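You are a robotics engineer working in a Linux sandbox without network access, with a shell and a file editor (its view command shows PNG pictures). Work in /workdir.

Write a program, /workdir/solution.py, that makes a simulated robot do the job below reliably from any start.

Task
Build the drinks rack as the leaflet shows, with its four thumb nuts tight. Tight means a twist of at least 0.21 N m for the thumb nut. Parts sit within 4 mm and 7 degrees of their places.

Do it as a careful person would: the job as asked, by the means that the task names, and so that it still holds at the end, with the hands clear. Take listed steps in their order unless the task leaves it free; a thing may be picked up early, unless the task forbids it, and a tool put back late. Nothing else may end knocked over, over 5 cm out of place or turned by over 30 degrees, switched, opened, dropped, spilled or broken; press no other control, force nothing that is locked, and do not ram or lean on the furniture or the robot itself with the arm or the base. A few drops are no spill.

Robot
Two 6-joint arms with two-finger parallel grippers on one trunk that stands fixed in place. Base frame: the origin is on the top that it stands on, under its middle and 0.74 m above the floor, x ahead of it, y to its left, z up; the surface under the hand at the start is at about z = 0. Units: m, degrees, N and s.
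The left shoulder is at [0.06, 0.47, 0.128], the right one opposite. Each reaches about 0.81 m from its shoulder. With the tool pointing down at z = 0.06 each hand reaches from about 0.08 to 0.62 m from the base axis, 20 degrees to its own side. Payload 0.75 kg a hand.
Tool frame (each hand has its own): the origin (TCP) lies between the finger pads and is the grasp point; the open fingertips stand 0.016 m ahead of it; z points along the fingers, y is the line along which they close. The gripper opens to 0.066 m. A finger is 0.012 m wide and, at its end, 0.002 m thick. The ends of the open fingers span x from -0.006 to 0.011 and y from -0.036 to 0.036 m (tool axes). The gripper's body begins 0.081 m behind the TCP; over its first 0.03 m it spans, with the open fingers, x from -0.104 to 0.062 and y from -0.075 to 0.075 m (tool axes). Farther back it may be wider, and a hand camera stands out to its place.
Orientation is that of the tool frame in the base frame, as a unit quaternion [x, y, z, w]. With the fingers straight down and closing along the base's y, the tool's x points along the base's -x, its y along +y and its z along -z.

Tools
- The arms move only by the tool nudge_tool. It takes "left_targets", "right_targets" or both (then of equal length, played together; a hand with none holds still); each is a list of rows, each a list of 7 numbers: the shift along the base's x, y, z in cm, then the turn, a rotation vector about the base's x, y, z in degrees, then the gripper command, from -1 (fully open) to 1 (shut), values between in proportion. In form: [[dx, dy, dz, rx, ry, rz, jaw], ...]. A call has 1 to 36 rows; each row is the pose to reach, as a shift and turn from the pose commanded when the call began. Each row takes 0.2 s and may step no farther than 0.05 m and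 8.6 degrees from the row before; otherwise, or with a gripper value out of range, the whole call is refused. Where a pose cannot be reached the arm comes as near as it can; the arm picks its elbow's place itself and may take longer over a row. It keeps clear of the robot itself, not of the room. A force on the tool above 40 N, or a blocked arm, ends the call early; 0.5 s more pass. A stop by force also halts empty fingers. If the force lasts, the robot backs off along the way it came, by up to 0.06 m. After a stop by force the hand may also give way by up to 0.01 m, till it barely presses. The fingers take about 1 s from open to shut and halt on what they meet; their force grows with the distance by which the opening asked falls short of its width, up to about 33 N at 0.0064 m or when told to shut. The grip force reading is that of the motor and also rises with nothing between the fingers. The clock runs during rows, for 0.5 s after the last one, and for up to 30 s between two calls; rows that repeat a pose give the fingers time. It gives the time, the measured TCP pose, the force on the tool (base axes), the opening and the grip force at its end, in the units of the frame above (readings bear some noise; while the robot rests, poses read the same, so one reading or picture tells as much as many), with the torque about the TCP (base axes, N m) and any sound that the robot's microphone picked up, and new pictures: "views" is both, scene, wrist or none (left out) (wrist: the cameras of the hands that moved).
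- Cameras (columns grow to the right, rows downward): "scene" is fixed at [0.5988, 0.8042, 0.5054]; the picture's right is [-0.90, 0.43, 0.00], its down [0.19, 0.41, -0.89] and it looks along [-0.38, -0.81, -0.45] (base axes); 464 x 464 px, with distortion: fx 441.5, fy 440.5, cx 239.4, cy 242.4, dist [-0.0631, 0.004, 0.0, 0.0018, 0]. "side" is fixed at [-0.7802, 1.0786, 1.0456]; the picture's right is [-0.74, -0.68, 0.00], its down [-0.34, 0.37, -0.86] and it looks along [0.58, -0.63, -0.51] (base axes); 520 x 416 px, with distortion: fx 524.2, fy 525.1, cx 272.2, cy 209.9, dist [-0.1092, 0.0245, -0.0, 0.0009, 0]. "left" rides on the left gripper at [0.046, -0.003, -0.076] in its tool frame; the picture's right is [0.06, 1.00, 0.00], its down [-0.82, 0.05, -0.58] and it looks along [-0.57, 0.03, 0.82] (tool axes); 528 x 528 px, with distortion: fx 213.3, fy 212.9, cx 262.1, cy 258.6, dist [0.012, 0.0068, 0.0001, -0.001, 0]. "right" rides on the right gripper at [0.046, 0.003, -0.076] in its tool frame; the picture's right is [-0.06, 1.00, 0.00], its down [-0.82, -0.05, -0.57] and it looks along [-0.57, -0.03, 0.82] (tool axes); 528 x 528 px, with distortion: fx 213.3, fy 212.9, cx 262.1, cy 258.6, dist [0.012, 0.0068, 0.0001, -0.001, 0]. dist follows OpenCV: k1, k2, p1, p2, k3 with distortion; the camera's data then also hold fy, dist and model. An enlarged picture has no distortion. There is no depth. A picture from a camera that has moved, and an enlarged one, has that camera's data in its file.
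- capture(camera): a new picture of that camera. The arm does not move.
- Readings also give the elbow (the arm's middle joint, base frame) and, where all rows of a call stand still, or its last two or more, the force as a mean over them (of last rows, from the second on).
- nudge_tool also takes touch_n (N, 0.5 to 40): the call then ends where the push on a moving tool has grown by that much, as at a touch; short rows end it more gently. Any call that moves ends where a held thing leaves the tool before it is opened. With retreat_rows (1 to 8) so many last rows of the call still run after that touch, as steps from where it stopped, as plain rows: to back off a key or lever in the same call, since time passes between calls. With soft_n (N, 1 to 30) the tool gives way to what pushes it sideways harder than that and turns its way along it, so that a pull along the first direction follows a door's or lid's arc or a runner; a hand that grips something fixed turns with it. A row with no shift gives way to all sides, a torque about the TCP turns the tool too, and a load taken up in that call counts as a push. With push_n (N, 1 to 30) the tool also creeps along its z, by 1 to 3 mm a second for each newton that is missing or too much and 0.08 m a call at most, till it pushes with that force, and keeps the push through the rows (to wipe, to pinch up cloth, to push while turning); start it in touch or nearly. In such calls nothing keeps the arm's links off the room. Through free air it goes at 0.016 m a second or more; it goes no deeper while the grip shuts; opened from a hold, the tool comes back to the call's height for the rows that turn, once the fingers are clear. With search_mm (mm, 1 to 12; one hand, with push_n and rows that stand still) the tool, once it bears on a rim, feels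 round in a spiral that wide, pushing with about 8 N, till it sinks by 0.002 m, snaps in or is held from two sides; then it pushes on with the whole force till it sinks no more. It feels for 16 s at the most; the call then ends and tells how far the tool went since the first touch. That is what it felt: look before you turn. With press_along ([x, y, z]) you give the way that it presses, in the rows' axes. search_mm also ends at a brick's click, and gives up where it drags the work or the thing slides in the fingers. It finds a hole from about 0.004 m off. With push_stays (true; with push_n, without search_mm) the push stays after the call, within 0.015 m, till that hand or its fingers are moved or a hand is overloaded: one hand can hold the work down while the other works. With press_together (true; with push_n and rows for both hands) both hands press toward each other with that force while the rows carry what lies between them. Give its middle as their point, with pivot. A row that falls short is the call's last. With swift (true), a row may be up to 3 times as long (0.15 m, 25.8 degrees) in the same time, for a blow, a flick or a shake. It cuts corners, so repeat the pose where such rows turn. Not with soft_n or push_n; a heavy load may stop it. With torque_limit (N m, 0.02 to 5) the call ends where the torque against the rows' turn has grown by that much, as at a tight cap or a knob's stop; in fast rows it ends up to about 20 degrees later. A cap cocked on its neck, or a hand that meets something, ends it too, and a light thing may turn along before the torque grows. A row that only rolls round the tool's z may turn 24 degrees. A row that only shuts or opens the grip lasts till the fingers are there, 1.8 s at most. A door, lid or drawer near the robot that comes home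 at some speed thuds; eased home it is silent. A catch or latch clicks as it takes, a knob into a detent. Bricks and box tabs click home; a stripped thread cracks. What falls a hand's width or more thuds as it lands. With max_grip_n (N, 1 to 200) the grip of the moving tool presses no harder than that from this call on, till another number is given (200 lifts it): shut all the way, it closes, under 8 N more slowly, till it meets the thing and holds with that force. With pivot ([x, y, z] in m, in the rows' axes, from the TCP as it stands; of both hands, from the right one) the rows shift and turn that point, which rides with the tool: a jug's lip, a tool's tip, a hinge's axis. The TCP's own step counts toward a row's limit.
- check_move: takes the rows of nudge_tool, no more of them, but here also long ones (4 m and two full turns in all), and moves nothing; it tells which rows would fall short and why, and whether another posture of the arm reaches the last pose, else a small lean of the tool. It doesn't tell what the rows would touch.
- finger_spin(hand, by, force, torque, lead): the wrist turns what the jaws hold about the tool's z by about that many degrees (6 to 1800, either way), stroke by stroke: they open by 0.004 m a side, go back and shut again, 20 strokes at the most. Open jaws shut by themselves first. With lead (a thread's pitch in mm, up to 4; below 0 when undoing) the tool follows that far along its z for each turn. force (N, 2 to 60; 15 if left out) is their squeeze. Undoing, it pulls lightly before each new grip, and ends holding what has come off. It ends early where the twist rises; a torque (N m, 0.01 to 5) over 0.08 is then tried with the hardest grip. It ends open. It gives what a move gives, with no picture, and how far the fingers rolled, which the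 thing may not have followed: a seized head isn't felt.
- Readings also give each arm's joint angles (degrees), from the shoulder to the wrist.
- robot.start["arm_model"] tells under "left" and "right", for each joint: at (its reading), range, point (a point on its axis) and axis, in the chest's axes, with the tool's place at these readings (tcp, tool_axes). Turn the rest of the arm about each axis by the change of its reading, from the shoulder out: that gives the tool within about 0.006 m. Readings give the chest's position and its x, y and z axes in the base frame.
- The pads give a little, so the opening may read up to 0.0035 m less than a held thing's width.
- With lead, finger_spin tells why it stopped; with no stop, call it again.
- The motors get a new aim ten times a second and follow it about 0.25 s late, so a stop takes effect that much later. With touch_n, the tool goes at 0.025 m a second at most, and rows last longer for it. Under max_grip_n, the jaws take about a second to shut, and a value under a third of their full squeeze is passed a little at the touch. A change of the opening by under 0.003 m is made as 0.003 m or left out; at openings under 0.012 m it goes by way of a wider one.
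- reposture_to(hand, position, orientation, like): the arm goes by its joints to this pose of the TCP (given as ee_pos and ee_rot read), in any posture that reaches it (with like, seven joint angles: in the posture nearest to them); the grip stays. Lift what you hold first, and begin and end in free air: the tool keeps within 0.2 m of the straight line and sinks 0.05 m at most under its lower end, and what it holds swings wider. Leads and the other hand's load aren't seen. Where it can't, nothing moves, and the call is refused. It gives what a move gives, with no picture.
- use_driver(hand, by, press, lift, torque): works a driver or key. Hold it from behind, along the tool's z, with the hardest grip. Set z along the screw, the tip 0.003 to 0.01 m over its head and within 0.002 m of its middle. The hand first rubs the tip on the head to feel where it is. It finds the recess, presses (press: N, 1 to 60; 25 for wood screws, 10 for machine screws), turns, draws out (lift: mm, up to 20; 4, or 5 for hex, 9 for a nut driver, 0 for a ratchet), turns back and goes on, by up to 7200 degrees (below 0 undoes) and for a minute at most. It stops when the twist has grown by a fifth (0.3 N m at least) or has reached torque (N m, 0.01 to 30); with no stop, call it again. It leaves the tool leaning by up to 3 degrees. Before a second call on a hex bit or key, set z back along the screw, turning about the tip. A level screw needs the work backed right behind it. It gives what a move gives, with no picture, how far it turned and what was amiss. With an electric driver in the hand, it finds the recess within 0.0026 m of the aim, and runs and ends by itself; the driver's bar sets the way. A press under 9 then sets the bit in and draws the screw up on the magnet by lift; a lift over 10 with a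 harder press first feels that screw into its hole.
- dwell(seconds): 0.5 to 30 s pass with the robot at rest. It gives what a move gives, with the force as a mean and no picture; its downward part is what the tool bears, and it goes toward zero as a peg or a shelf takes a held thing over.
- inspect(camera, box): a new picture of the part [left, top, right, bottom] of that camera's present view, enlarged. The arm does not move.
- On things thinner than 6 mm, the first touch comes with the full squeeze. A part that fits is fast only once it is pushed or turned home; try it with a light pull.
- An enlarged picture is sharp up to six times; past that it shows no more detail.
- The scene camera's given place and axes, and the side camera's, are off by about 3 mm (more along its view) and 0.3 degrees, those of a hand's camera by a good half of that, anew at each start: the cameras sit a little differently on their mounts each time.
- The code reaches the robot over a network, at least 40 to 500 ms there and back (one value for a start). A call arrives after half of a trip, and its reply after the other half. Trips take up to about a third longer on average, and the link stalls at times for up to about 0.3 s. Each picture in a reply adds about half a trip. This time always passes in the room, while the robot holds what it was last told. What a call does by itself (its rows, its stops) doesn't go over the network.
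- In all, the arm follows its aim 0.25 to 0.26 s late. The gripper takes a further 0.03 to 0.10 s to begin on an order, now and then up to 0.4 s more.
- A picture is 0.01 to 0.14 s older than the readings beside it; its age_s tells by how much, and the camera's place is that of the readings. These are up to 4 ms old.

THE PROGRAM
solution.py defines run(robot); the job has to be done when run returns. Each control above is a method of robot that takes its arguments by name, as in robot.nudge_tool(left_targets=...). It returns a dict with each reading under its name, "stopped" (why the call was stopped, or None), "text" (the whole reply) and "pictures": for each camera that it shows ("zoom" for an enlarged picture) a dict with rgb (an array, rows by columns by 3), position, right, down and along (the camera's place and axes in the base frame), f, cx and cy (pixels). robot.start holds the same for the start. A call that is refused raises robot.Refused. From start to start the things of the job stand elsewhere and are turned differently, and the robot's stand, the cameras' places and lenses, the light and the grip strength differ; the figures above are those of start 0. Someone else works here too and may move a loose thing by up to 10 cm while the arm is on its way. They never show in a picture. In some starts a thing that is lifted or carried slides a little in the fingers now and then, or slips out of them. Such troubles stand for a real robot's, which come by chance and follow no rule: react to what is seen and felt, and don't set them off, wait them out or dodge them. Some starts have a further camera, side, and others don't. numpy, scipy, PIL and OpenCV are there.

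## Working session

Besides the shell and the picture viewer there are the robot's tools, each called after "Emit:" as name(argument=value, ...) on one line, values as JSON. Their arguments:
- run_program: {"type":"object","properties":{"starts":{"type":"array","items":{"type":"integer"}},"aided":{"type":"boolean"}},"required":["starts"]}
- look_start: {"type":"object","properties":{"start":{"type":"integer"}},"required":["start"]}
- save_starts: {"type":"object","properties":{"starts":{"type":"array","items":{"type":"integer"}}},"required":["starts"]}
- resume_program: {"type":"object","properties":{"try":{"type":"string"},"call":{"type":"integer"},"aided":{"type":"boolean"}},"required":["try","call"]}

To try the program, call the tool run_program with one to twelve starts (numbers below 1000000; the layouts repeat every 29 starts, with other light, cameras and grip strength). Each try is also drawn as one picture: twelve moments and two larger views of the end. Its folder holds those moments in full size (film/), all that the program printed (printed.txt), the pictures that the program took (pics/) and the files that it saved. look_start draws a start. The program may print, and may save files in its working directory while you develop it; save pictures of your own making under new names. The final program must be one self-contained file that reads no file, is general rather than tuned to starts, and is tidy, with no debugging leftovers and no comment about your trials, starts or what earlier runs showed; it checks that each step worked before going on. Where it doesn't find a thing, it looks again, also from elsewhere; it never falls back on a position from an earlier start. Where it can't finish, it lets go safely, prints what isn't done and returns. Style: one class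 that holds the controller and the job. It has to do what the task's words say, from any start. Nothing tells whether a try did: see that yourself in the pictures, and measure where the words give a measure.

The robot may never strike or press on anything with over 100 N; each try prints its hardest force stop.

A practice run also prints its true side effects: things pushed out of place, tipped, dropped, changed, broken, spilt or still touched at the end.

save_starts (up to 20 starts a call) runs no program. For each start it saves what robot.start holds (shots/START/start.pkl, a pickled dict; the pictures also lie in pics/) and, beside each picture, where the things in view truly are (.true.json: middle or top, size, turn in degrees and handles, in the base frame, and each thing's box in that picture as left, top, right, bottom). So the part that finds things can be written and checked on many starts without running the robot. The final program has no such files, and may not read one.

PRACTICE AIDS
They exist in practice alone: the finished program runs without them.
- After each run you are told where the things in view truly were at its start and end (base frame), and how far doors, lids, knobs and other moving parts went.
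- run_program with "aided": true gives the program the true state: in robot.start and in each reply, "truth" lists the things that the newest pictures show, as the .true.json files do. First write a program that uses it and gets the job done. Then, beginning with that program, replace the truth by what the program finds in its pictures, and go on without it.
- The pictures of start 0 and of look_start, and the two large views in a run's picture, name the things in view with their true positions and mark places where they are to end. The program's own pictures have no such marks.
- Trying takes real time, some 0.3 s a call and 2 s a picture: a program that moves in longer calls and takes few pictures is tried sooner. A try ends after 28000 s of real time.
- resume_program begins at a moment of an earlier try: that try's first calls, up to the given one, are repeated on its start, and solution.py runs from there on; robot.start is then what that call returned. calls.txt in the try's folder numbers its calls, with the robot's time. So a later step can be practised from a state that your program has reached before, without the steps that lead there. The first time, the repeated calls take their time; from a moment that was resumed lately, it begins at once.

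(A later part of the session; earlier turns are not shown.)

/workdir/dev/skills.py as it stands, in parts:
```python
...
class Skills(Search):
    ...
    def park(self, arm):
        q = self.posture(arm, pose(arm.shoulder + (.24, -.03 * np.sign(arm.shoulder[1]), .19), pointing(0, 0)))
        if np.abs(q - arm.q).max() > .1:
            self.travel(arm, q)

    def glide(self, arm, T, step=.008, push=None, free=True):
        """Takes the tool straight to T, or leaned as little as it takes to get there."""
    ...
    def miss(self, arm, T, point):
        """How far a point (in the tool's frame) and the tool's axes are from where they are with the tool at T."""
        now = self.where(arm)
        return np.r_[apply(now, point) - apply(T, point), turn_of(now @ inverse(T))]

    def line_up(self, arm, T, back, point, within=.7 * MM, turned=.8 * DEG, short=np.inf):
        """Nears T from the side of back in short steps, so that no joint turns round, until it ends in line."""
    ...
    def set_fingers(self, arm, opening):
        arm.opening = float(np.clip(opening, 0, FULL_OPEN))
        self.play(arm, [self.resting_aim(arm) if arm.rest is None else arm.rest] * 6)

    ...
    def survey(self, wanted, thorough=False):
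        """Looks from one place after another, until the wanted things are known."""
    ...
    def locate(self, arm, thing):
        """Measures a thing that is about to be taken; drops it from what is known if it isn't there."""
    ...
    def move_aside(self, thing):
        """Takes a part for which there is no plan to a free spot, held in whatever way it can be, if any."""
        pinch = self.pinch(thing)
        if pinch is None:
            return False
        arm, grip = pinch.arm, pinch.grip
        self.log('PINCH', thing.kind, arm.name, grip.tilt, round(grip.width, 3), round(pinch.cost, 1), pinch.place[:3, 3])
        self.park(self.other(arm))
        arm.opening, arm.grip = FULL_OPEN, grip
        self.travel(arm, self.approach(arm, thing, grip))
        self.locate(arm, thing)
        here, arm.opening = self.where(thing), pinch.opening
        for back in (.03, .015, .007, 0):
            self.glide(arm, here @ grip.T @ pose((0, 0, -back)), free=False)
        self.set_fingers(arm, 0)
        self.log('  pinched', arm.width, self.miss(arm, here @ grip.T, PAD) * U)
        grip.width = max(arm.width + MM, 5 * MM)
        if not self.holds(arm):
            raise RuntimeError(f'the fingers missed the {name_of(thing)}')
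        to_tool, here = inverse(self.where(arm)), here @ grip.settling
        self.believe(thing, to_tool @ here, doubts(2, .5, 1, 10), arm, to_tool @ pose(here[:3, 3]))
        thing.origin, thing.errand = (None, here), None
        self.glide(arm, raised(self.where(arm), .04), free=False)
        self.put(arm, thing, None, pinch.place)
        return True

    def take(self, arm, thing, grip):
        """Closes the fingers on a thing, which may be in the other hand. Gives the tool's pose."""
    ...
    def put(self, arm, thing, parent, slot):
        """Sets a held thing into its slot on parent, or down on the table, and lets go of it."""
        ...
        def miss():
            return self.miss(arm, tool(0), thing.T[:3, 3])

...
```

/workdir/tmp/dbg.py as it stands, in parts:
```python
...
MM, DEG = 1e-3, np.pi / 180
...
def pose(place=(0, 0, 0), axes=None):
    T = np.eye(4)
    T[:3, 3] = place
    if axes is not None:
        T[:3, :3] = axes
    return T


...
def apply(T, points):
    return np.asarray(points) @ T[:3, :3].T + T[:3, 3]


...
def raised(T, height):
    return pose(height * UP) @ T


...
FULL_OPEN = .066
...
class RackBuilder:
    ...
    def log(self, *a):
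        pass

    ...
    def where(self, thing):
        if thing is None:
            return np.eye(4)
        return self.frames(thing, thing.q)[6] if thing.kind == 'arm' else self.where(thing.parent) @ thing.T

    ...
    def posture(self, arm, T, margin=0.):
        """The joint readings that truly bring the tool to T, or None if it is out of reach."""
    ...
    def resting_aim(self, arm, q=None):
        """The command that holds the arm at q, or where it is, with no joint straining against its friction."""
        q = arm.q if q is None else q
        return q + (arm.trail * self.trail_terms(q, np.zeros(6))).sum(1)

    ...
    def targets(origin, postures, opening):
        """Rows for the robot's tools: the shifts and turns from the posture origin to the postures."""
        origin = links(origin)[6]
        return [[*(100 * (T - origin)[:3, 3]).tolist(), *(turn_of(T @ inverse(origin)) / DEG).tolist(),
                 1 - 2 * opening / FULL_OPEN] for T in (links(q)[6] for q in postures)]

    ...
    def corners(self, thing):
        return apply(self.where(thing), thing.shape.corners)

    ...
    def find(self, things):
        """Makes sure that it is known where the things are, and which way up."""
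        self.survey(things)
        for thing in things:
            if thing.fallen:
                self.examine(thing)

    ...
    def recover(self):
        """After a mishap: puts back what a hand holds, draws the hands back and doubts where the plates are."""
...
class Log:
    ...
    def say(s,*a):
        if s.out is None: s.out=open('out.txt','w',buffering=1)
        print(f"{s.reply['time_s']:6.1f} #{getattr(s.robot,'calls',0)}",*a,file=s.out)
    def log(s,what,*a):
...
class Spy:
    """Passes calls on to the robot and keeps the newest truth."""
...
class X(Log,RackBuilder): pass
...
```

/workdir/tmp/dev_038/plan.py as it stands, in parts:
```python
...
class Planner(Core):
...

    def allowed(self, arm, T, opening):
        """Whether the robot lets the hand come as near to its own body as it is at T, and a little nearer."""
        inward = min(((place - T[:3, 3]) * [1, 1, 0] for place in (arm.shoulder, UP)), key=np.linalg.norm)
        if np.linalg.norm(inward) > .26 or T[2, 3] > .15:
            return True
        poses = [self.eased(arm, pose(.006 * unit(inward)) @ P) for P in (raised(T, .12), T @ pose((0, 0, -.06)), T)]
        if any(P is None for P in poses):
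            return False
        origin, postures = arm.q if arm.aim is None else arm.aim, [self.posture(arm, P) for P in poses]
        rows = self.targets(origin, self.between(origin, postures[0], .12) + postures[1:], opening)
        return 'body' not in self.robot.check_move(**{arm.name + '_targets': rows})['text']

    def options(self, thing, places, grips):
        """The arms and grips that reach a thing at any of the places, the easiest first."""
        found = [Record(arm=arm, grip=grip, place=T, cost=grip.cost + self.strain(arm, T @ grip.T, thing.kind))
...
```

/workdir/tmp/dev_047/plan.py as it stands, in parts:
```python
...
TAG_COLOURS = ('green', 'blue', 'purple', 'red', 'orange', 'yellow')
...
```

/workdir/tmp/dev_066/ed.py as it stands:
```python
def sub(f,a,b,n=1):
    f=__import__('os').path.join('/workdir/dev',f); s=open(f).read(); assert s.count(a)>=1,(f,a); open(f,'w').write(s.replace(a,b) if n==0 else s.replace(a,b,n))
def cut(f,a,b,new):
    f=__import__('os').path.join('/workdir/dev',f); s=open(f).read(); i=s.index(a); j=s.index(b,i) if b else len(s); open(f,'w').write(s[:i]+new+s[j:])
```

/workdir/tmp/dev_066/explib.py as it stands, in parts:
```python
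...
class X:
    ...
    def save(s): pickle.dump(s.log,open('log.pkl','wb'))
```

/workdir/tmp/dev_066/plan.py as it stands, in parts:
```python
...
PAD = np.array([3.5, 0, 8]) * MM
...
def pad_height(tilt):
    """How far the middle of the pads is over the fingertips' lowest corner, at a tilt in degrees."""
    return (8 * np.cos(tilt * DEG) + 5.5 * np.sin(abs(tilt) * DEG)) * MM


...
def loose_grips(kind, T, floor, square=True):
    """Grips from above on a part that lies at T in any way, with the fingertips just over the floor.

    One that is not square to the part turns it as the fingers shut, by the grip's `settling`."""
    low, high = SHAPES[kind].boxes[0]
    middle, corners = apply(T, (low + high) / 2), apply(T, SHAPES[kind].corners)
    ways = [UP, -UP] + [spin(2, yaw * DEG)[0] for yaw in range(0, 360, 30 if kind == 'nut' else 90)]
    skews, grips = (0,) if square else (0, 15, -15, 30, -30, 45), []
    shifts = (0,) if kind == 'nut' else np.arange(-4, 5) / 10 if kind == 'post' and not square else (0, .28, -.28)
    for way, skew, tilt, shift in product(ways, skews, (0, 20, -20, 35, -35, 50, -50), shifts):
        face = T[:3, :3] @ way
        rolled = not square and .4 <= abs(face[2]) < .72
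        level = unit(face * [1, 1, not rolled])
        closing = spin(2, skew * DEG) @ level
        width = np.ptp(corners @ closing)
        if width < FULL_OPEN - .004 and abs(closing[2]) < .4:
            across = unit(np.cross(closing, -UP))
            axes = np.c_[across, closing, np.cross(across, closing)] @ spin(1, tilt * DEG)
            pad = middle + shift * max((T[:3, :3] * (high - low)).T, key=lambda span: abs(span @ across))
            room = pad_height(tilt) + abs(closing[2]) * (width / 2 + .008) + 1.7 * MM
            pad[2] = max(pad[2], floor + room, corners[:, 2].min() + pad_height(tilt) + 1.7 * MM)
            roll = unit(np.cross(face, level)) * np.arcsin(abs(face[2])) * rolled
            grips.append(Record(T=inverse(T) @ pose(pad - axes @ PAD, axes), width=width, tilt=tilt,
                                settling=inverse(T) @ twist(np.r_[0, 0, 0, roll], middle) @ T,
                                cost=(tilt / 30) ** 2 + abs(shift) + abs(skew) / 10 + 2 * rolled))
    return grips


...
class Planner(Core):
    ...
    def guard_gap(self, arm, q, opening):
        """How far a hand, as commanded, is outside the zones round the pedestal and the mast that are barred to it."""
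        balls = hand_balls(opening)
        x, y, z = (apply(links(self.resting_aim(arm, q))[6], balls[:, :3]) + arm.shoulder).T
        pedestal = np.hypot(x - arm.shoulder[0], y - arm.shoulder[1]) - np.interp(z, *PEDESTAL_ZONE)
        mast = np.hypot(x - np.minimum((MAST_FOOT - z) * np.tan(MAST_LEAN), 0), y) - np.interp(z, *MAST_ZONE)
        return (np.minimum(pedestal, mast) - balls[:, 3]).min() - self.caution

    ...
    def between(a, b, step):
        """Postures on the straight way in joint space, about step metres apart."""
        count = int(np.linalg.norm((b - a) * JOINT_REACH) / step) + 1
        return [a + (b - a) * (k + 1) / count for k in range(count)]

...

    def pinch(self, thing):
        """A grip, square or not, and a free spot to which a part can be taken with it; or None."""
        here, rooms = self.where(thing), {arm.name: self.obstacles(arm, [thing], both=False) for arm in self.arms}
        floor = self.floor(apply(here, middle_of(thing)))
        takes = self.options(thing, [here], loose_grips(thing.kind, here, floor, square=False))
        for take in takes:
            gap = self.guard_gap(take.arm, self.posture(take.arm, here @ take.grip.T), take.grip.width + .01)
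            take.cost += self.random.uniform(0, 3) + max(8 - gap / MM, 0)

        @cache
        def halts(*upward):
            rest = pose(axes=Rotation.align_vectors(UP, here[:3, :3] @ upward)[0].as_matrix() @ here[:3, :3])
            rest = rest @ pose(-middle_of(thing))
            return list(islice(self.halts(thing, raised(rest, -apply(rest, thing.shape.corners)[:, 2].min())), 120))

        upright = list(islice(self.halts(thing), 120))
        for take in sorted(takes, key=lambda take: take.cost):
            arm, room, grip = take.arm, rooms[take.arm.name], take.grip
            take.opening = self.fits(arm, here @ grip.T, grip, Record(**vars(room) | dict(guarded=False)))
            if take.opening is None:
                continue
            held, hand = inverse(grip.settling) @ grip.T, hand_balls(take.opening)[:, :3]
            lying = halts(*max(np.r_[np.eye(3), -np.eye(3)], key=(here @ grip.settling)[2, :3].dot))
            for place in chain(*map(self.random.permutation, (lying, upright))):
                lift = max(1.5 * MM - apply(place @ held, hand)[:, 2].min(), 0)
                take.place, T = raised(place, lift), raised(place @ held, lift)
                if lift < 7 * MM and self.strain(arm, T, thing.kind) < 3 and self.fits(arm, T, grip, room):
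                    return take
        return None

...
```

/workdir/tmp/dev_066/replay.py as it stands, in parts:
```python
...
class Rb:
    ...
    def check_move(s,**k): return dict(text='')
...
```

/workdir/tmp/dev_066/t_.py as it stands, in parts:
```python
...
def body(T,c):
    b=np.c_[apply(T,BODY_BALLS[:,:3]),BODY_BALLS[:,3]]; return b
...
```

```bash
cd /workdir && cp -r dev tmp/dev_081 && grep -A14 PINCH runs/046_start8/out.txt | cut -c1-150 | head -40; cd dev && python3 - <<'E'
from ed import sub
sub('plan.py','''    skews, grips = (0,) if square else (0, 15, -15, 30, -30, 45), []
    shifts = (0,) if kind == 'nut' else np.arange(-4, 5) / 10 if kind == 'post' and not square else (0, .28, -.28)
    for way, skew, tilt, shift in product(ways, skews, (0, 20, -20, 35, -35, 50, -50), shifts):
''','''    skews, grips = (0,) if square else (0, 15, -15, 30, -30, 45), []
    shifts = (0,) if kind == 'nut' else (0, .28, -.28) if square else np.arange(-4, 5) / 10
    for way, skew, tilt, shift in product(ways, skews, (0, 20, -20, 35, -35, 48, -48), shifts):
''')
sub('plan.py','''            room = pad_height(tilt) + abs(closing[2]) * (width / 2 + .008) + 1.7 * MM
            pad[2] = max(pad[2], floor + room, corners[:, 2].min() + pad_height(tilt) + 1.7 * MM)
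''','''            room = pad_height(tilt) + abs(closing[2]) * (width / 2 + .008) + 1.7 * MM
            pad[2] = max(pad[2], floor + room, corners[:, 2].min() + pad_height(tilt) + 1.7 * MM)
            if abs(tilt) > 40 and kind in TAG_COLOURS:
                pad[2] = max(pad[2], corners[:, 2].max() - 7 * MM)
''')
sub('plan.py','''cost=(tilt / 30) ** 2 + abs(shift) + abs(skew) / 10 + 2 * rolled))''','''cost=(tilt / 30) ** 2 + abs(shift) + 2 * rolled
                                + abs(skew) / (10 if kind == 'post' else 2)))''')
sub('plan.py','''    def pinch(self, thing):
''','''    def allowed(self, arm, T, opening):
        """Whether the robot lets a hand go to T, with a little to spare; it is asked where T is near its own body."""
        q, short = (self.posture(arm, T @ pose((0, 0, z))) for z in (3 * MM, -.03))
        if q is None or short is None or self.guard_gap(arm, q, opening) > 5 * MM:
            return True
        origin = self.resting_aim(arm) if arm.aim is None else arm.aim
        rows = self.targets(origin, self.between(origin, short, .15) + [self.resting_aim(arm, q)],
                            min(opening + 2 * MM, FULL_OPEN))
        text = self.robot.check_move(**{arm.name + '_targets': rows})['text']
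        self.log('  asked', round(self.guard_gap(arm, q, opening) * 1000, 1), opening, len(rows), text[:130])
        return f' {len(rows)} (' not in text

    def pinch(self, thing):
''')
sub('plan.py','''            take.cost += self.random.uniform(0, 3) + max(8 - gap / MM, 0)
''','''            take.cost += self.random.uniform(0, 3) + max(8 - gap / MM, 0) / 2
''')
sub('plan.py','''            if take.opening is None:
                continue
''','''            if take.opening is None:
                continue
            if self.guard_gap(arm, self.posture(arm, here @ grip.T), take.opening) < 0:
                take.opening = min(take.opening, grip.width + .01)
            if not self.allowed(arm, here @ grip.T, take.opening):
                continue
''')
sub('skills.py','''        here, arm.opening = self.where(thing), pinch.opening
        for back in (.03, .015, .007, 0):
            self.glide(arm, here @ grip.T @ pose((0, 0, -back)), free=False)
        self.set_fingers(arm, 0)
        self.log('  pinched', arm.width, self.miss(arm, here @ grip.T, PAD) * U)
''','''        arm.opening = pinch.opening
        self.glide(arm, self.where(thing) @ grip.T @ pose((0, 0, -.04)), free=False)
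        self.locate(arm, thing)
        here = self.where(thing)
        T = here @ grip.T
        self.line_up(arm, T @ pose((0, 0, -.018)), -T[:3, 2], PAD, within=1.2 * MM, turned=1.5 * DEG)
        for back in (.008, 0):
            self.glide(arm, T @ pose((0, 0, -back)), .004, free=False)
        self.log('  before', self.miss(arm, T, PAD) * U)
        self.set_fingers(arm, 0)
        self.log('  pinched', arm.width, self.miss(arm, T, PAD) * U)
''')
sub('skills.py','''        self.glide(arm, raised(self.where(arm), .04), free=False)
        self.put(arm, thing, None, pinch.place)''','''        self.glide(arm, raised(self.where(arm) @ pose((0, 0, -.02)), .02), free=False)
        self.put(arm, thing, None, pinch.place)''')
sub('skills.py','''grip.tilt, round(grip.width, 3), round(pinch.cost, 1), pinch.place[:3, 3])''','''grip.tilt, round(grip.width, 3), round(pinch.cost, 1), pinch.place[:3, 3], apply(grip.T, PAD) * 1000, pinch.opening)''')
E
cd /workdir; cat > tmp/tail_pinch.py <<'E'
def run(robot):
    s=X(Spy(robot))
    try:
        s.survey(s.everything,thorough=True)
        def rad(t): return min(np.hypot(*(s.where(t)[:2,3]-a.shoulder[:2])) for a in s.arms)
        tag=min((t for t in s.everything if t.kind in TAG_COLOURS),key=rad)
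        for k in range(4):
            try:
                s.find([tag]); print(tag.kind,'r',round(rad(tag)*1000,1),'caution',s.caution)
                if rad(tag)>.15: break
                print('aside',s.move_aside(tag))
            except RuntimeError as e: print('TROUBLE',e); s.say('TROUBLE',e); s.recover()
        for a in s.arms: s.park(a)
    except Exception: s.say(traceback.format_exc()); print(traceback.format_exc()); s.save()
E
python3 dev/build.py debug tmp/tail_pinch.py
```

```text
 135.1 #72 PINCH green left -20 0.047 7.6 [0.18 0.02 0.01]
 141.1 #74   pic36 left green score 0.85 n 143 surprise 1.6 [ 1.09  0.19  0.25 -0.39 -0.06  0.9 ] 
 141.1 #74   TRUTH green est-true [ 9.45 -2.28 -0.45] yaw 21.3 tilt 91.0 90
 148.3 #79   pinched 0.0 [1.08 2.2  0.45 0.09 0.18 0.13]
 148.3 #79 TROUBLE the fingers missed the green
 153.2 #82 PINCH green left 20 0.047 5.7 [ 0.15 -0.01  0.01]
 161.8 #85   pic37 left green score 0.23 n 139 surprise 1.4 [-2.5  -1.44 -0.51 -0.04 -0.9   3.58] REJECT
 161.8 #85 TROUBLE the green is not where it was
 165.6 #87   pic38 left base score 0.78 n 754 surprise 0.6 [-0.31  0.41 -0.31 -0.01 -0.09 -0.02] 
 165.6 #87   pic38 left deck score 0.77 n 847 surprise 0.7 [ 0.38  0.19 -0.18 -0.    0.01  0.08] 
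 165.6 #87   tumbled green 1 0.036 [370.13 162.77  28.58] [ 0.27 -0.96  0.06]
 175.6 #89   pic39 left base score 0.71 n 776 surprise 1.4 [ 0.65  0.3   0.03  0.15 -0.08  0.16] 
 175.6 #89   tumbled green 2 0.041 [369.4  166.28  18.02] [ 0.07  0.17 -0.98]
 175.6 #90   pic40 left green score 0.26 n 154 surprise 3.8 [-1.31 -5.62 -3.43 10.86 -7.43 -9.11] REJECT
 175.6 #90   pic40 left green score 0.21 n 141 surprise 3.2 [ 2.59 -7.84  0.37  5.77  0.48 -7.82] REJECT
 182.3 #92   pic41 left base score 0.92 n 482 surprise 0.9 [ 0.08  0.25 -0.14  0.05  0.05 -0.06] 
 182.3 #92   tumbled green 3 0.055 [363.95 159.31  10.36] [-0.22  0.97  0.02]
 182.3 #93   pic42 left green score 0.87 n 167 surprise 2.7 [-1.42 -2.4   2.66 -7.34 -4.19  8.44] 
 182.3 #93   pic42 left green score 0.84 n 166 surprise 3.4 [ -1.59  -3.26   4.03 -11.36  -3.11   9.1 ] 
 182.3 #93 FOUND green [364.32 160.5    6.87] [-0.09  1.   -0.  ]
```

Emit:
run_program(starts=[267,122,5], aided=true)

```text
start 267: the program ran to its end; ended at 197 s after 176 calls; force stops 0; side effects: none; picture: runs/083_start267/film.png
truly, at the start (base frame, m): upper deck middle [0.394, 0.258, 0.015], turned 5.0 degrees; rack post middle [0.445, -0.303, 0.091], turned -90.0 degrees; bay divider middle [0.245, -0.312, 0.033], turned -90.0 degrees; rack post middle [0.445, -0.361, 0.091], turned -90.0 degrees; bay divider middle [0.245, -0.364, 0.033], turned -90.0 degrees; rack post middle [0.445, -0.419, 0.091], turned -90.0 degrees; bay divider middle [0.245, -0.416, 0.033], turned -90.0 degrees; rack post middle [0.445, -0.477, 0.091], turned -90.0 degrees; bay divider middle [0.245, -0.468, 0.033], turned -90.0 degrees; red bay tag middle [0.174, 0.041, 0.015], turned -33.0 degrees; orange bay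 tag middle [0.023, -0.262, 0.015], turned -31.0 degrees; yellow bay tag middle [0.055, 0.353, 0.015], turned -31.0 degrees; green bay tag middle [0.124, -0.106, 0.015], turned 133.0 degrees; blue bay tag middle [0.182, -0.232, 0.015], turned -138.0 degrees; purple bay tag middle [0.201, -0.08, 0.015], turned 58.0 degrees; drinks sign middle [0.355, -0.39, 0.038], turned -90.0 degrees
truly, at the end (base frame, m): upper deck middle [0.394, 0.258, 0.015], turned 5.0 degrees; rack post middle [0.445, -0.303, 0.091], turned -90.0 degrees; bay divider middle [0.245, -0.312, 0.033], turned -90.0 degrees; rack post middle [0.445, -0.361, 0.091], turned -90.0 degrees; bay divider middle [0.245, -0.364, 0.033], turned -90.0 degrees; rack post middle [0.445, -0.419, 0.091], turned -90.0 degrees; bay divider middle [0.245, -0.416, 0.033], turned -90.0 degrees; rack post middle [0.445, -0.477, 0.091], turned -90.0 degrees; bay divider middle [0.245, -0.468, 0.033], turned -90.0 degrees; red bay tag middle [0.174, 0.041, 0.015], turned -33.0 degrees; orange bay tag middle [0.023, -0.262, 0.015], turned -31.0 degrees; yellow bay tag middle [0.051, 0.36, 0.015], turned -8.0 degrees; green bay tag middle [0.124, -0.106, 0.015], turned 133.0 degrees; blue bay tag middle [0.182, -0.232, 0.015], turned -138.0 degrees; purple bay tag middle [0.201, -0.08, 0.015], turned 58.0 degrees; drinks sign middle [0.355, -0.39, 0.038], turned -90.0 degrees
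yellow r 117.6 caution 0
TROUBLE the fingers missed the yellow tag
yellow r 118.3 caution 0
TROUBLE the yellow tag is not where it was
yellow r 112.0 caution 0
TROUBLE the hand was stopped on its way
yellow r 112.7 caution 0.003
TROUBLE the hand was stopped on its way

start 122: the program ran to its end; ended at 245 s after 232 calls; force stops 0; side effects: none; picture: runs/083_start122/film.png
truly, at the start (base frame, m): upper deck middle [0.394, 0.258, 0.015], turned 5.0 degrees; rack post middle [0.445, -0.303, 0.091], turned -90.0 degrees; bay divider middle [0.245, -0.312, 0.033], turned -90.0 degrees; rack post middle [0.445, -0.361, 0.091], turned -90.0 degrees; bay divider middle [0.245, -0.364, 0.033], turned -90.0 degrees; rack post middle [0.445, -0.419, 0.091], turned -90.0 degrees; bay divider middle [0.245, -0.416, 0.033], turned -90.0 degrees; rack post middle [0.445, -0.477, 0.091], turned -90.0 degrees; bay divider middle [0.245, -0.468, 0.033], turned -90.0 degrees; red bay tag middle [0.174, 0.041, 0.015], turned -33.0 degrees; orange bay tag middle [0.023, -0.262, 0.015], turned -31.0 degrees; yellow bay tag middle [0.055, 0.353, 0.015], turned -31.0 degrees; green bay tag middle [0.124, -0.106, 0.015], turned 133.0 degrees; blue bay tag middle [0.182, -0.232, 0.015], turned -138.0 degrees; purple bay tag middle [0.201, -0.08, 0.015], turned 58.0 degrees; drinks sign middle [0.355, -0.39, 0.038], turned -90.0 degrees
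truly, at the end (base frame, m): upper deck middle [0.394, 0.258, 0.015], turned 5.0 degrees; rack post middle [0.445, -0.303, 0.091], turned -90.0 degrees; bay divider middle [0.245, -0.312, 0.033], turned -90.0 degrees; rack post middle [0.445, -0.361, 0.091], turned -90.0 degrees; bay divider middle [0.245, -0.364, 0.033], turned -90.0 degrees; rack post middle [0.445, -0.419, 0.091], turned -90.0 degrees; bay divider middle [0.245, -0.416, 0.033], turned -90.0 degrees; rack post middle [0.445, -0.477, 0.091], turned -90.0 degrees; bay divider middle [0.245, -0.468, 0.033], turned -90.0 degrees; red bay tag middle [0.174, 0.041, 0.015], turned -33.0 degrees; orange bay tag middle [0.023, -0.262, 0.015], turned -31.0 degrees; yellow bay tag middle [0.169, -0.024, 0.006], turned 99.0 degrees; green bay tag middle [0.124, -0.106, 0.015], turned 133.0 degrees; blue bay tag middle [0.182, -0.232, 0.015], turned -138.0 degrees; purple bay tag middle [0.201, -0.08, 0.015], turned 58.0 degrees; drinks sign middle [0.355, -0.39, 0.038], turned -90.0 degrees
yellow r 117.4 caution 0
TROUBLE the fingers missed the yellow tag
yellow r 118.2 caution 0
TROUBLE the yellow tag is not where it was
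yellow r 111.1 caution 0
TROUBLE the hand was stopped on its way
yellow r 111.6 caution 0.003
TROUBLE the yellow tag does not sit in its place

start 5: the program ran to its end; ended at 126 s after 71 calls; force stops 0; side effects: none; picture: runs/083_start5/film.png
truly, at the start (base frame, m): upper deck middle [0.343, 0.265, 0.015], turned -3.0 degrees; rack post middle [0.495, -0.253, 0.091], turned -90.0 degrees; bay divider middle [0.295, -0.262, 0.033], turned -90.0 degrees; rack post middle [0.495, -0.311, 0.091], turned -90.0 degrees; bay divider middle [0.295, -0.314, 0.033], turned -90.0 degrees; rack post middle [0.495, -0.369, 0.091], turned -90.0 degrees; bay divider middle [0.295, -0.366, 0.033], turned -90.0 degrees; rack post middle [0.495, -0.427, 0.091], turned -90.0 degrees; bay divider middle [0.295, -0.418, 0.033], turned -90.0 degrees; red bay tag middle [0.13, -0.367, 0.015], turned 141.0 degrees; orange bay tag middle [0.129, -0.119, 0.015], turned -174.0 degrees; yellow bay tag middle [0.182, -0.012, 0.015], turned -79.0 degrees; green bay tag middle [0.495, 0.018, 0.015], turned 72.0 degrees; blue bay tag middle [0.203, -0.066, 0.015], turned -97.0 degrees; purple bay tag middle [0.471, -0.049, 0.015], turned -130.0 degrees; drinks sign middle [0.405, -0.34, 0.038], turned -90.0 degrees
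truly, at the end (base frame, m): upper deck middle [0.343, 0.265, 0.015], turned -3.0 degrees; rack post middle [0.495, -0.253, 0.091], turned -90.0 degrees; bay divider middle [0.295, -0.262, 0.033], turned -90.0 degrees; rack post middle [0.495, -0.311, 0.091], turned -90.0 degrees; bay divider middle [0.295, -0.314, 0.033], turned -90.0 degrees; rack post middle [0.495, -0.369, 0.091], turned -90.0 degrees; bay divider middle [0.295, -0.366, 0.033], turned -90.0 degrees; rack post middle [0.495, -0.427, 0.091], turned -90.0 degrees; bay divider middle [0.295, -0.418, 0.033], turned -90.0 degrees; red bay tag middle [0.111, -0.026, 0.015], turned 51.0 degrees; orange bay tag middle [0.129, -0.119, 0.015], turned -174.0 degrees; yellow bay tag middle [0.182, -0.012, 0.015], turned -79.0 degrees; green bay tag middle [0.495, 0.018, 0.015], turned 72.0 degrees; blue bay tag middle [0.203, -0.066, 0.015], turned -97.0 degrees; purple bay tag middle [0.471, -0.049, 0.015], turned -130.0 degrees; drinks sign middle [0.405, -0.34, 0.038], turned -90.0 degrees
red r 120.3 caution 0
aside True
red r 443.0 caution 0
```

```bash
cd /workdir && for s in 267 122; do echo == $s; grep -c asked runs/083_start$s/out.txt; sed -n '/asked/,$p' runs/083_start$s/out.txt | grep -v "asked.*would fall short" | grep -v "base score\|tray score\|deck score" | cut -c1-200 | head -50; done; grep asked runs/083_start267/out.txt | head -30 | cut -c1-190
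```

```text
== 267
86
  84.2 #107   asked -4.7 0.04667724477166203 7 every row is in reach
  84.2 #107 PINCH yellow left 20 0.037 22.8 [0.17 0.09 0.  ] [ -0.   -14.24  15.  ] 0.04667724477166203
 120.1 #111   pic29 left yellow score 0.74 n 164 surprise 2.5 [ 1.22  0.46 -0.15 -0.08 -1.33 -0.14] 
 120.1 #111   TRUTH yellow est-true [ 4.37 -0.95  0.04] yaw -0.5 tilt 1.1 0
 122.5 #113   pic30 left yellow score 0.98 n 81 surprise 1.6 [-0.03  0.6  -0.82  0.13  0.02 -0.12] 
 122.5 #113   TRUTH yellow est-true [ 3.45 -1.55  0.29] yaw -0.3 tilt 1.1 0
 126.3 #116   lined up [ 0.05 -0.02  0.14  0.17 -0.02 -0.09]
 129.2 #118   before [ 0.16 -0.82 -0.09  0.27  0.04 -0.  ]
 131.3 #119   pinched 0.0 [ 0.34 -2.48 -0.08 -0.14 -0.01 -0.09]
 131.3 #119 TROUBLE the fingers missed the yellow tag
 136.6 #125   asked -10.8 0.021599999999988455 4 every row is in reach
 136.6 #125 PINCH yellow left 48 0.012 13.7 [0.11 0.06 0.  ] [ -0.06 -14.09  23.61] 0.021599999999988455
 142.0 #127   pic31 left yellow score 0.25 n 95 surprise 4.5 [ 7.34 -7.35  1.22  0.43 -1.55 -8.08] REJECT
 142.0 #127 TROUBLE the yellow tag is not where it was
 147.4 #131   pic34 left yellow score 0.69 n 118 surprise 1.5 [ 0.22 -0.73  0.06 -0.36 -4.03  5.96] 
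 147.4 #131   pic34 left yellow score 0.71 n 116 surprise 1.4 [ 0.51 -1.72 -0.55 -0.36  1.56 -2.14] 
 147.4 #131   pic34 left yellow score 0.69 n 118 surprise 1.5 [ 0.22 -0.73  0.06 -0.36 -4.03  5.96] 
 147.4 #131 FOUND yellow [ 53.76 357.96  -0.06]
 147.4 #131   TRUTH yellow est-true [ 2.73 -1.96 -0.06] yaw 0.8 tilt 0.3 0
 147.4 #137   asked -16.2 0.045599999999964426 4 every row is in reach
 147.4 #137 PINCH yellow left 35 0.036 15.1 [0.11 0.06 0.  ] [-4.64  0.   15.  ] 0.045599999999964426
 156.8 #139   pic35 left yellow score 0.98 n 110 surprise 1.3 [ 0.91 -0.29 -0.72 -0.09 -0.27  1.35] 
 156.8 #139   TRUTH yellow est-true [ 3.87 -2.21  0.11] yaw -0.5 tilt 0.4 0
 159.2 #141   pic36 left yellow score 0.98 n 119 surprise 1.0 [-0.02  0.37 -0.14 -0.32 -0.05  0.02] 
 159.2 #141   TRUTH yellow est-true [ 3.85 -2.59  0.16] yaw -0.6 tilt 0.7 0
 162.0 #143   REPLY left None ["left hand out of reach, approached as far as the arm can: row 1 (row 1: the arm would meet the robot's body; short by 0.004 m and 0.0 degrees)"]
 163.8 #144 TROUBLE the hand was stopped on its way
 169.1 #163   asked -20.9 0.04747857059521116 3 every row is in reach
 169.1 #163 PINCH yellow left 20 0.037 23.0 [0.11 0.06 0.  ] [-3.48  0.   15.  ] 0.04747857059521116
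 178.2 #166   pic37 left yellow score 0.93 n 130 surprise 1.3 [ 0.   -0.74 -0.32 -0.46 -0.03 -0.1 ] 
 178.2 #166   TRUTH yellow est-true [ 3.66 -1.6   0.22] yaw -0.5 tilt 1.1 0
 180.6 #168   pic38 left yellow score 0.79 n 155 surprise 0.6 [ 0.12  0.79 -0.02 -0.06 -0.   -0.11] 
 180.6 #168   TRUTH yellow est-true [ 3.91 -2.41  0.32] yaw -0.4 tilt 1.1 0
 183.4 #170   REPLY left None ["left hand out of reach, approached as far as the arm can: row 1 (row 1: the arm would meet the robot's body; short by 0.003 m and 0.0 degrees)"]
 185.3 #171 TROUBLE the hand was stopped on its way
== 122
105
  72.0 #113   asked -5.5 0.04671410724602244 7 every row is in reach
  72.0 #113 PINCH yellow left 20 0.037 24.1 [0.14 0.09 0.  ] [  0.   -14.24  15.  ] 0.04671410724602244
  94.6 #117   pic28 left yellow score 0.69 n 152 surprise 2.1 [ 0.47 -0.66 -0.09 -0.68 -0.82 -0.02] 
  94.6 #117   TRUTH yellow est-true [ 3.71  0.07 -0.  ] yaw -0.4 tilt 0.6 0
  96.4 #119   pic29 left yellow score 0.97 n 79 surprise 2.6 [-0.08  1.19 -1.35  0.16  0.08 -0.19] 
  96.4 #119   TRUTH yellow est-true [ 3.07 -1.31  0.37] yaw -0.2 tilt 0.5 0
  99.3 #122   lined up [ 1.15 -0.4   0.3  -0.17 -0.07  0.12]
 101.6 #124   before [ 0.36 -0.99  0.11 -0.27 -0.14  0.03]
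 103.4 #125   pinched 0.0 [ 0.31 -4.26  0.92 -0.84 -0.04 -0.03]
 103.4 #125 TROUBLE the fingers missed the yellow tag
 108.1 #129   asked -13.1 0.02159999999998851 4 every row is in reach
 108.1 #129 PINCH yellow left 35 0.012 12.4 [0.11 0.06 0.  ] [ -0.   -14.24  15.  ] 0.02159999999998851
 112.4 #131   pic30 left yellow score 0.30 n 109 surprise 4.2 [ 6.13 -6.81 -0.25  0.34  0.23 -9.72] REJECT
 112.4 #131 TROUBLE the yellow tag is not where it was
 121.2 #137 GONE deck 0.2981366459627329
 121.2 #137   peak base 0.6048183 0.3020000000000004 -0.06399999999999939 0.0
 124.8 #139   peak base 0.7242293 0.3020000000000004 -0.06399999999999939 0.0
 124.8 #139   peak base 0.41914818 0.39400000000000046 0.2480000000000009 92.0
 131.1 #141   peak base 0.76853704 0.39400000000000046 0.2520000000000009 96.0
 154.4 #153   pic40 left yellow score 0.79 n 80 surprise 1.5 [-2.52  0.61  0.24  0.23  0.97 -1.19] 
 154.4 #153   pic40 left yellow score 0.80 n 80 surprise 2.4 [ -2.53   0.64   0.24   0.36   5.26 -10.15] 
 154.4 #153   pic40 left yellow score 0.79 n 80 surprise 1.5 [-2.52  0.61  0.24  0.23  0.97 -1.19] 
 154.4 #153 FOUND yellow [ 51.17 359.05  -0.01]
 154.4 #153   TRUTH yellow est-true [ 0.23 -1.04 -0.01] yaw -1.5 tilt 0.4 0
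 154.4 #167   asked -19.7 0.0474348917428633 6 every row is in reach
 154.4 #167 PINCH yellow left 20 0.037 21.5 [ 0.11 -0.03  0.  ] [-2.32  0.   15.  ] 0.0474348917428633
 162.2 #169   pic41 left yellow score 0.93 n 121 surprise 3.0 [ 1.17  0.08 -0.44 -1.16 -0.19 -0.65] 
 162.2 #169   TRUTH yellow est-true [ 1.6  -0.4   0.16] yaw -0.9 tilt 0.8 0
 164.0 #171   pic42 left yellow score 0.96 n 80 surprise 0.9 [-0.24  0.69 -0.25  0.06  0.05 -0.11] 
 164.0 #171   TRUTH yellow est-true [ 1.38 -1.33  0.32] yaw -0.8 tilt 0.7 0
 165.3 #172   REPLY left None ["left hand out of reach, approached as far as the arm can: row 2 (row 2: the arm would meet the robot's body; short by 0.006 m and 0.0 degrees)"]
 166.9 #173 TROUBLE the hand was stopped on its way
 171.7 #198   asked -20.8 0.04748216017591685 3 every row is in reach
 171.7 #198 PINCH yellow left 35 0.037 23.9 [ 0.17 -0.03  0.  ] [-4.64 -0.   15.  ] 0.04748216017591685
 178.3 #201   pic43 left yellow score 0.98 n 107 surprise 1.2 [-0.06 -0.29  0.48  0.28  0.26  0.1 ] 
 178.3 #201   TRUTH yellow est-true [ 1.22 -0.62  0.18] yaw -0.9 tilt 0.4 0
 180.1 #203   pic44 left yellow score 0.91 n 114 surprise 1.2 [-0.08  0.48 -0.24 -0.35 -0.04 -0.1 ] 
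 180.1 #203   TRUTH yellow est-true [ 1.3  -1.15  0.27] yaw -0.8 tilt 0.7 0
 183.0 #206   lined up [ 0.3   0.5   0.52 -0.02  0.03  0.41]
 185.3 #208   REPLY left None ["left hand out of reach, approached as far as the arm can: row 2 (row 2: the arm would meet the robot's body; short by 0.003 m and 0.0 degrees)"]
 186.9 #209   before [ 0.81 -1.23  2.36  0.14 -0.02  0.05]
 188.9 #210   pinched 0.0364 [ 0.61 -0.93  2.16  0.14 -0.02  0.05]
 196.7 #213   pic45 left yellow score 0.45 n 181 surprise 5.0 [ -0.87   7.72   2.94 -22.07  -1.12 -14.77] REJECT
 196.7 #213   pic45 left yellow score 0.51 n 83 surprise 3.7 [  0.65  11.82   0.2    6.12   0.16 -14.96] REJECT
 196.7 #213   pic45 left yellow score 0.55 n 85 surprise 4.0 [ -1.24  11.29   3.98   7.12   0.33 -14.89] REJECT
 196.7 #213   pic45 left yellow score 0.61 n 82 surprise 3.6 [ -0.98  11.01  -1.93   7.8    0.42 -14.87] 
 196.7 #213   pic45 left yellow score 0.58 n 79 surprise 3.8 [ -2.69  11.08   0.88   6.37   0.54 -14.93] REJECT
 196.7 #213   TRUTH yellow est-true [  2.02   0.63 -15.12] yaw -1.1 tilt 7.6 49
 196.7 #213   in hand [-21.21   0.47  11.92   8.65   7.15 -12.34]
 199.2 #214   entered [0.23 0.19 1.17 0.03 0.12 0.33] [-2.2, 5.3, 0.3]
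  84.2 #47   asked -11.0 0.021599999999988455 6 left hand would fall short: row 5, 6 (row 5: the arm would meet the robot's body; short by 0.019 m and 2.0 degrees; no clear postu
  84.2 #48   asked -11.4 0.02159999999998851 7 left hand would fall short: row 6, 7 (row 6: the arm would meet the robot's body; short by 0.035 m and 185.0 degrees; no clear pos
  84.2 #49   asked -12.1 0.021599999999988455 5 left hand would fall short: row 4, 5 (row 4: the arm would meet the robot's body; short by 0.018 m and 3.0 degrees; no clear postu
  84.2 #50   asked -13.4 0.021599999999988455 6 left hand would fall short: row 5, 6 (row 5: the arm would meet the robot's body; short by 0.024 m and 3.0 degrees; no clear postu
  84.2 #51   asked -14.0 0.02159999999998851 7 left hand would fall short: row 6, 7 (row 6: the arm would meet the robot's body; short by 0.036 m and 188.0 degrees; no clear pos
  84.2 #52   asked -10.1 0.021599999999988455 5 left hand would fall short: row 4, 5 (row 4: the arm would meet the robot's body; short by 0.015 m and 2.0 degrees; no clear postu
  84.2 #53   asked -14.0 0.021599999999988455 5 left hand would fall short: row 4, 5 (row 4: the arm would meet the robot's body; short by 0.025 m and 4.0 degrees; no clear postu
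  84.2 #54   asked -18.3 0.021599999999988455 6 left hand would fall short: row 5, 6 (row 5: the arm would meet the robot's body; short by 0.034 m and 4.0 degrees; no clear postu
  84.2 #55   asked -15.9 0.021599999999988455 5 left hand would fall short: row 4, 5 (row 4: the arm would meet the robot's body; short by 0.03 m and 5.0 degrees; no clear postur
  84.2 #56   asked -15.9 0.021599999999988455 6 left hand would fall short: row 5, 6 (row 5: the arm would meet the robot's body; short by 0.029 m and 3.0 degrees; no clear postu
  84.2 #57   asked -18.4 0.045599999999964384 8 left hand would fall short: row 7, 8 (row 7: the arm would meet the robot's body; short by 0.021 m and 7.0 degrees; no clear postu
  84.2 #58   asked -16.5 0.02159999999998851 7 left hand would fall short: row 6, 7 (row 6: the arm would meet the robot's body; short by 0.037 m and 192.0 degrees; no clear pos
  84.2 #59   asked -20.5 0.045599999999964384 8 left hand would fall short: row 7, 8 (row 7: the arm would meet the robot's body; short by 0.011 m and 4.0 degrees; no clear postu
  84.2 #60   asked -17.8 0.021599999999988455 5 left hand would fall short: row 4, 5 (row 4: the arm would meet the robot's body; short by 0.036 m and 5.0 degrees; no clear postu
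  84.2 #61   asked -21.6 0.02159999999998851 7 left hand would fall short: row 6, 7 (row 6: the arm would meet the robot's body; short by 0.039 m and 199.0 degrees; no clear pos
  84.2 #62   asked -19.6 0.021599999999988455 6 left hand would fall short: row 5, 6 (row 5: the arm would meet the robot's body; short by 0.037 m and 5.0 degrees; no clear postu
  84.2 #63   asked -22.6 0.045599999999964384 8 left hand would fall short: row 7, 8 (row 7: the arm would meet the robot's body; short by 0.013 m and 5.0 degrees; no clear postu
  84.2 #64   asked -19.1 0.02159999999998851 7 left hand would fall short: row 6, 7 (row 6: the arm would meet the robot's body; short by 0.038 m and 195.0 degrees; no clear pos
  84.2 #65   asked -23.1 0.021599999999988455 6 left hand would fall short: row 5, 6 (row 5: the arm would meet the robot's body; short by 0.044 m and 5.0 degrees; no clear postu
  84.2 #66   asked -19.4 0.045599999999964384 8 left hand would fall short: row 7, 8 (row 7: the arm would meet the robot's body; short by 0.01 m and 3.0 degrees; no clear postur
  84.2 #67   asked -21.6 0.02159999999998851 7 left hand would fall short: row 6, 7 (row 6: the arm would meet the robot's body; short by 0.037 m and 191.0 degrees; no clear pos
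  84.2 #68   asked -20.7 0.021599999999988455 6 left hand would fall short: row 5, 6 (row 5: the arm would meet the robot's body; short by 0.039 m and 5.0 degrees; no clear postu
  84.2 #69   asked -21.2 0.021599999999988455 6 left hand would fall short: row 5, 6 (row 5: the arm would meet the robot's body; short by 0.037 m and 3.0 degrees; no clear postu
  84.2 #70   asked -21.6 0.021599999999988455 6 left hand would fall short: row 5, 6 (row 5: the arm would meet the robot's body; short by 0.041 m and 7.0 degrees; no clear postu
  84.2 #71   asked -21.6 0.045599999999964384 8 left hand would fall short: row 7, 8 (row 7: the arm would meet the robot's body; short by 0.012 m and 4.0 degrees; no clear postu
  84.2 #72   asked -24.8 0.045599999999964384 8 left hand would fall short: row 7, 8 (row 7: the arm would meet the robot's body; short by 0.016 m and 6.0 degrees; no clear postu
  84.2 #73   asked -25.9 0.045599999999964384 8 left hand would fall short: row 7, 8 (row 7: the arm would meet the robot's body; short by 0.017 m and 6.0 degrees; no clear postu
  84.2 #74   asked -24.2 0.02159999999998851 7 left hand would fall short: row 6, 7 (row 6: the arm would meet the robot's body; short by 0.04 m and 201.0 degrees; no clear post
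  84.2 #75   asked -23.8 0.021599999999988455 6 left hand would fall short: row 5, 6 (row 5: the arm would meet the robot's body; short by 0.042 m and 3.0 degrees; no clear postu
  84.2 #76   asked -23.7 0.045599999999964384 8 left hand would fall short: row 7, 8 (row 7: the arm would meet the robot's body; short by 0.015 m and 5.0 degrees; no clear postu
```

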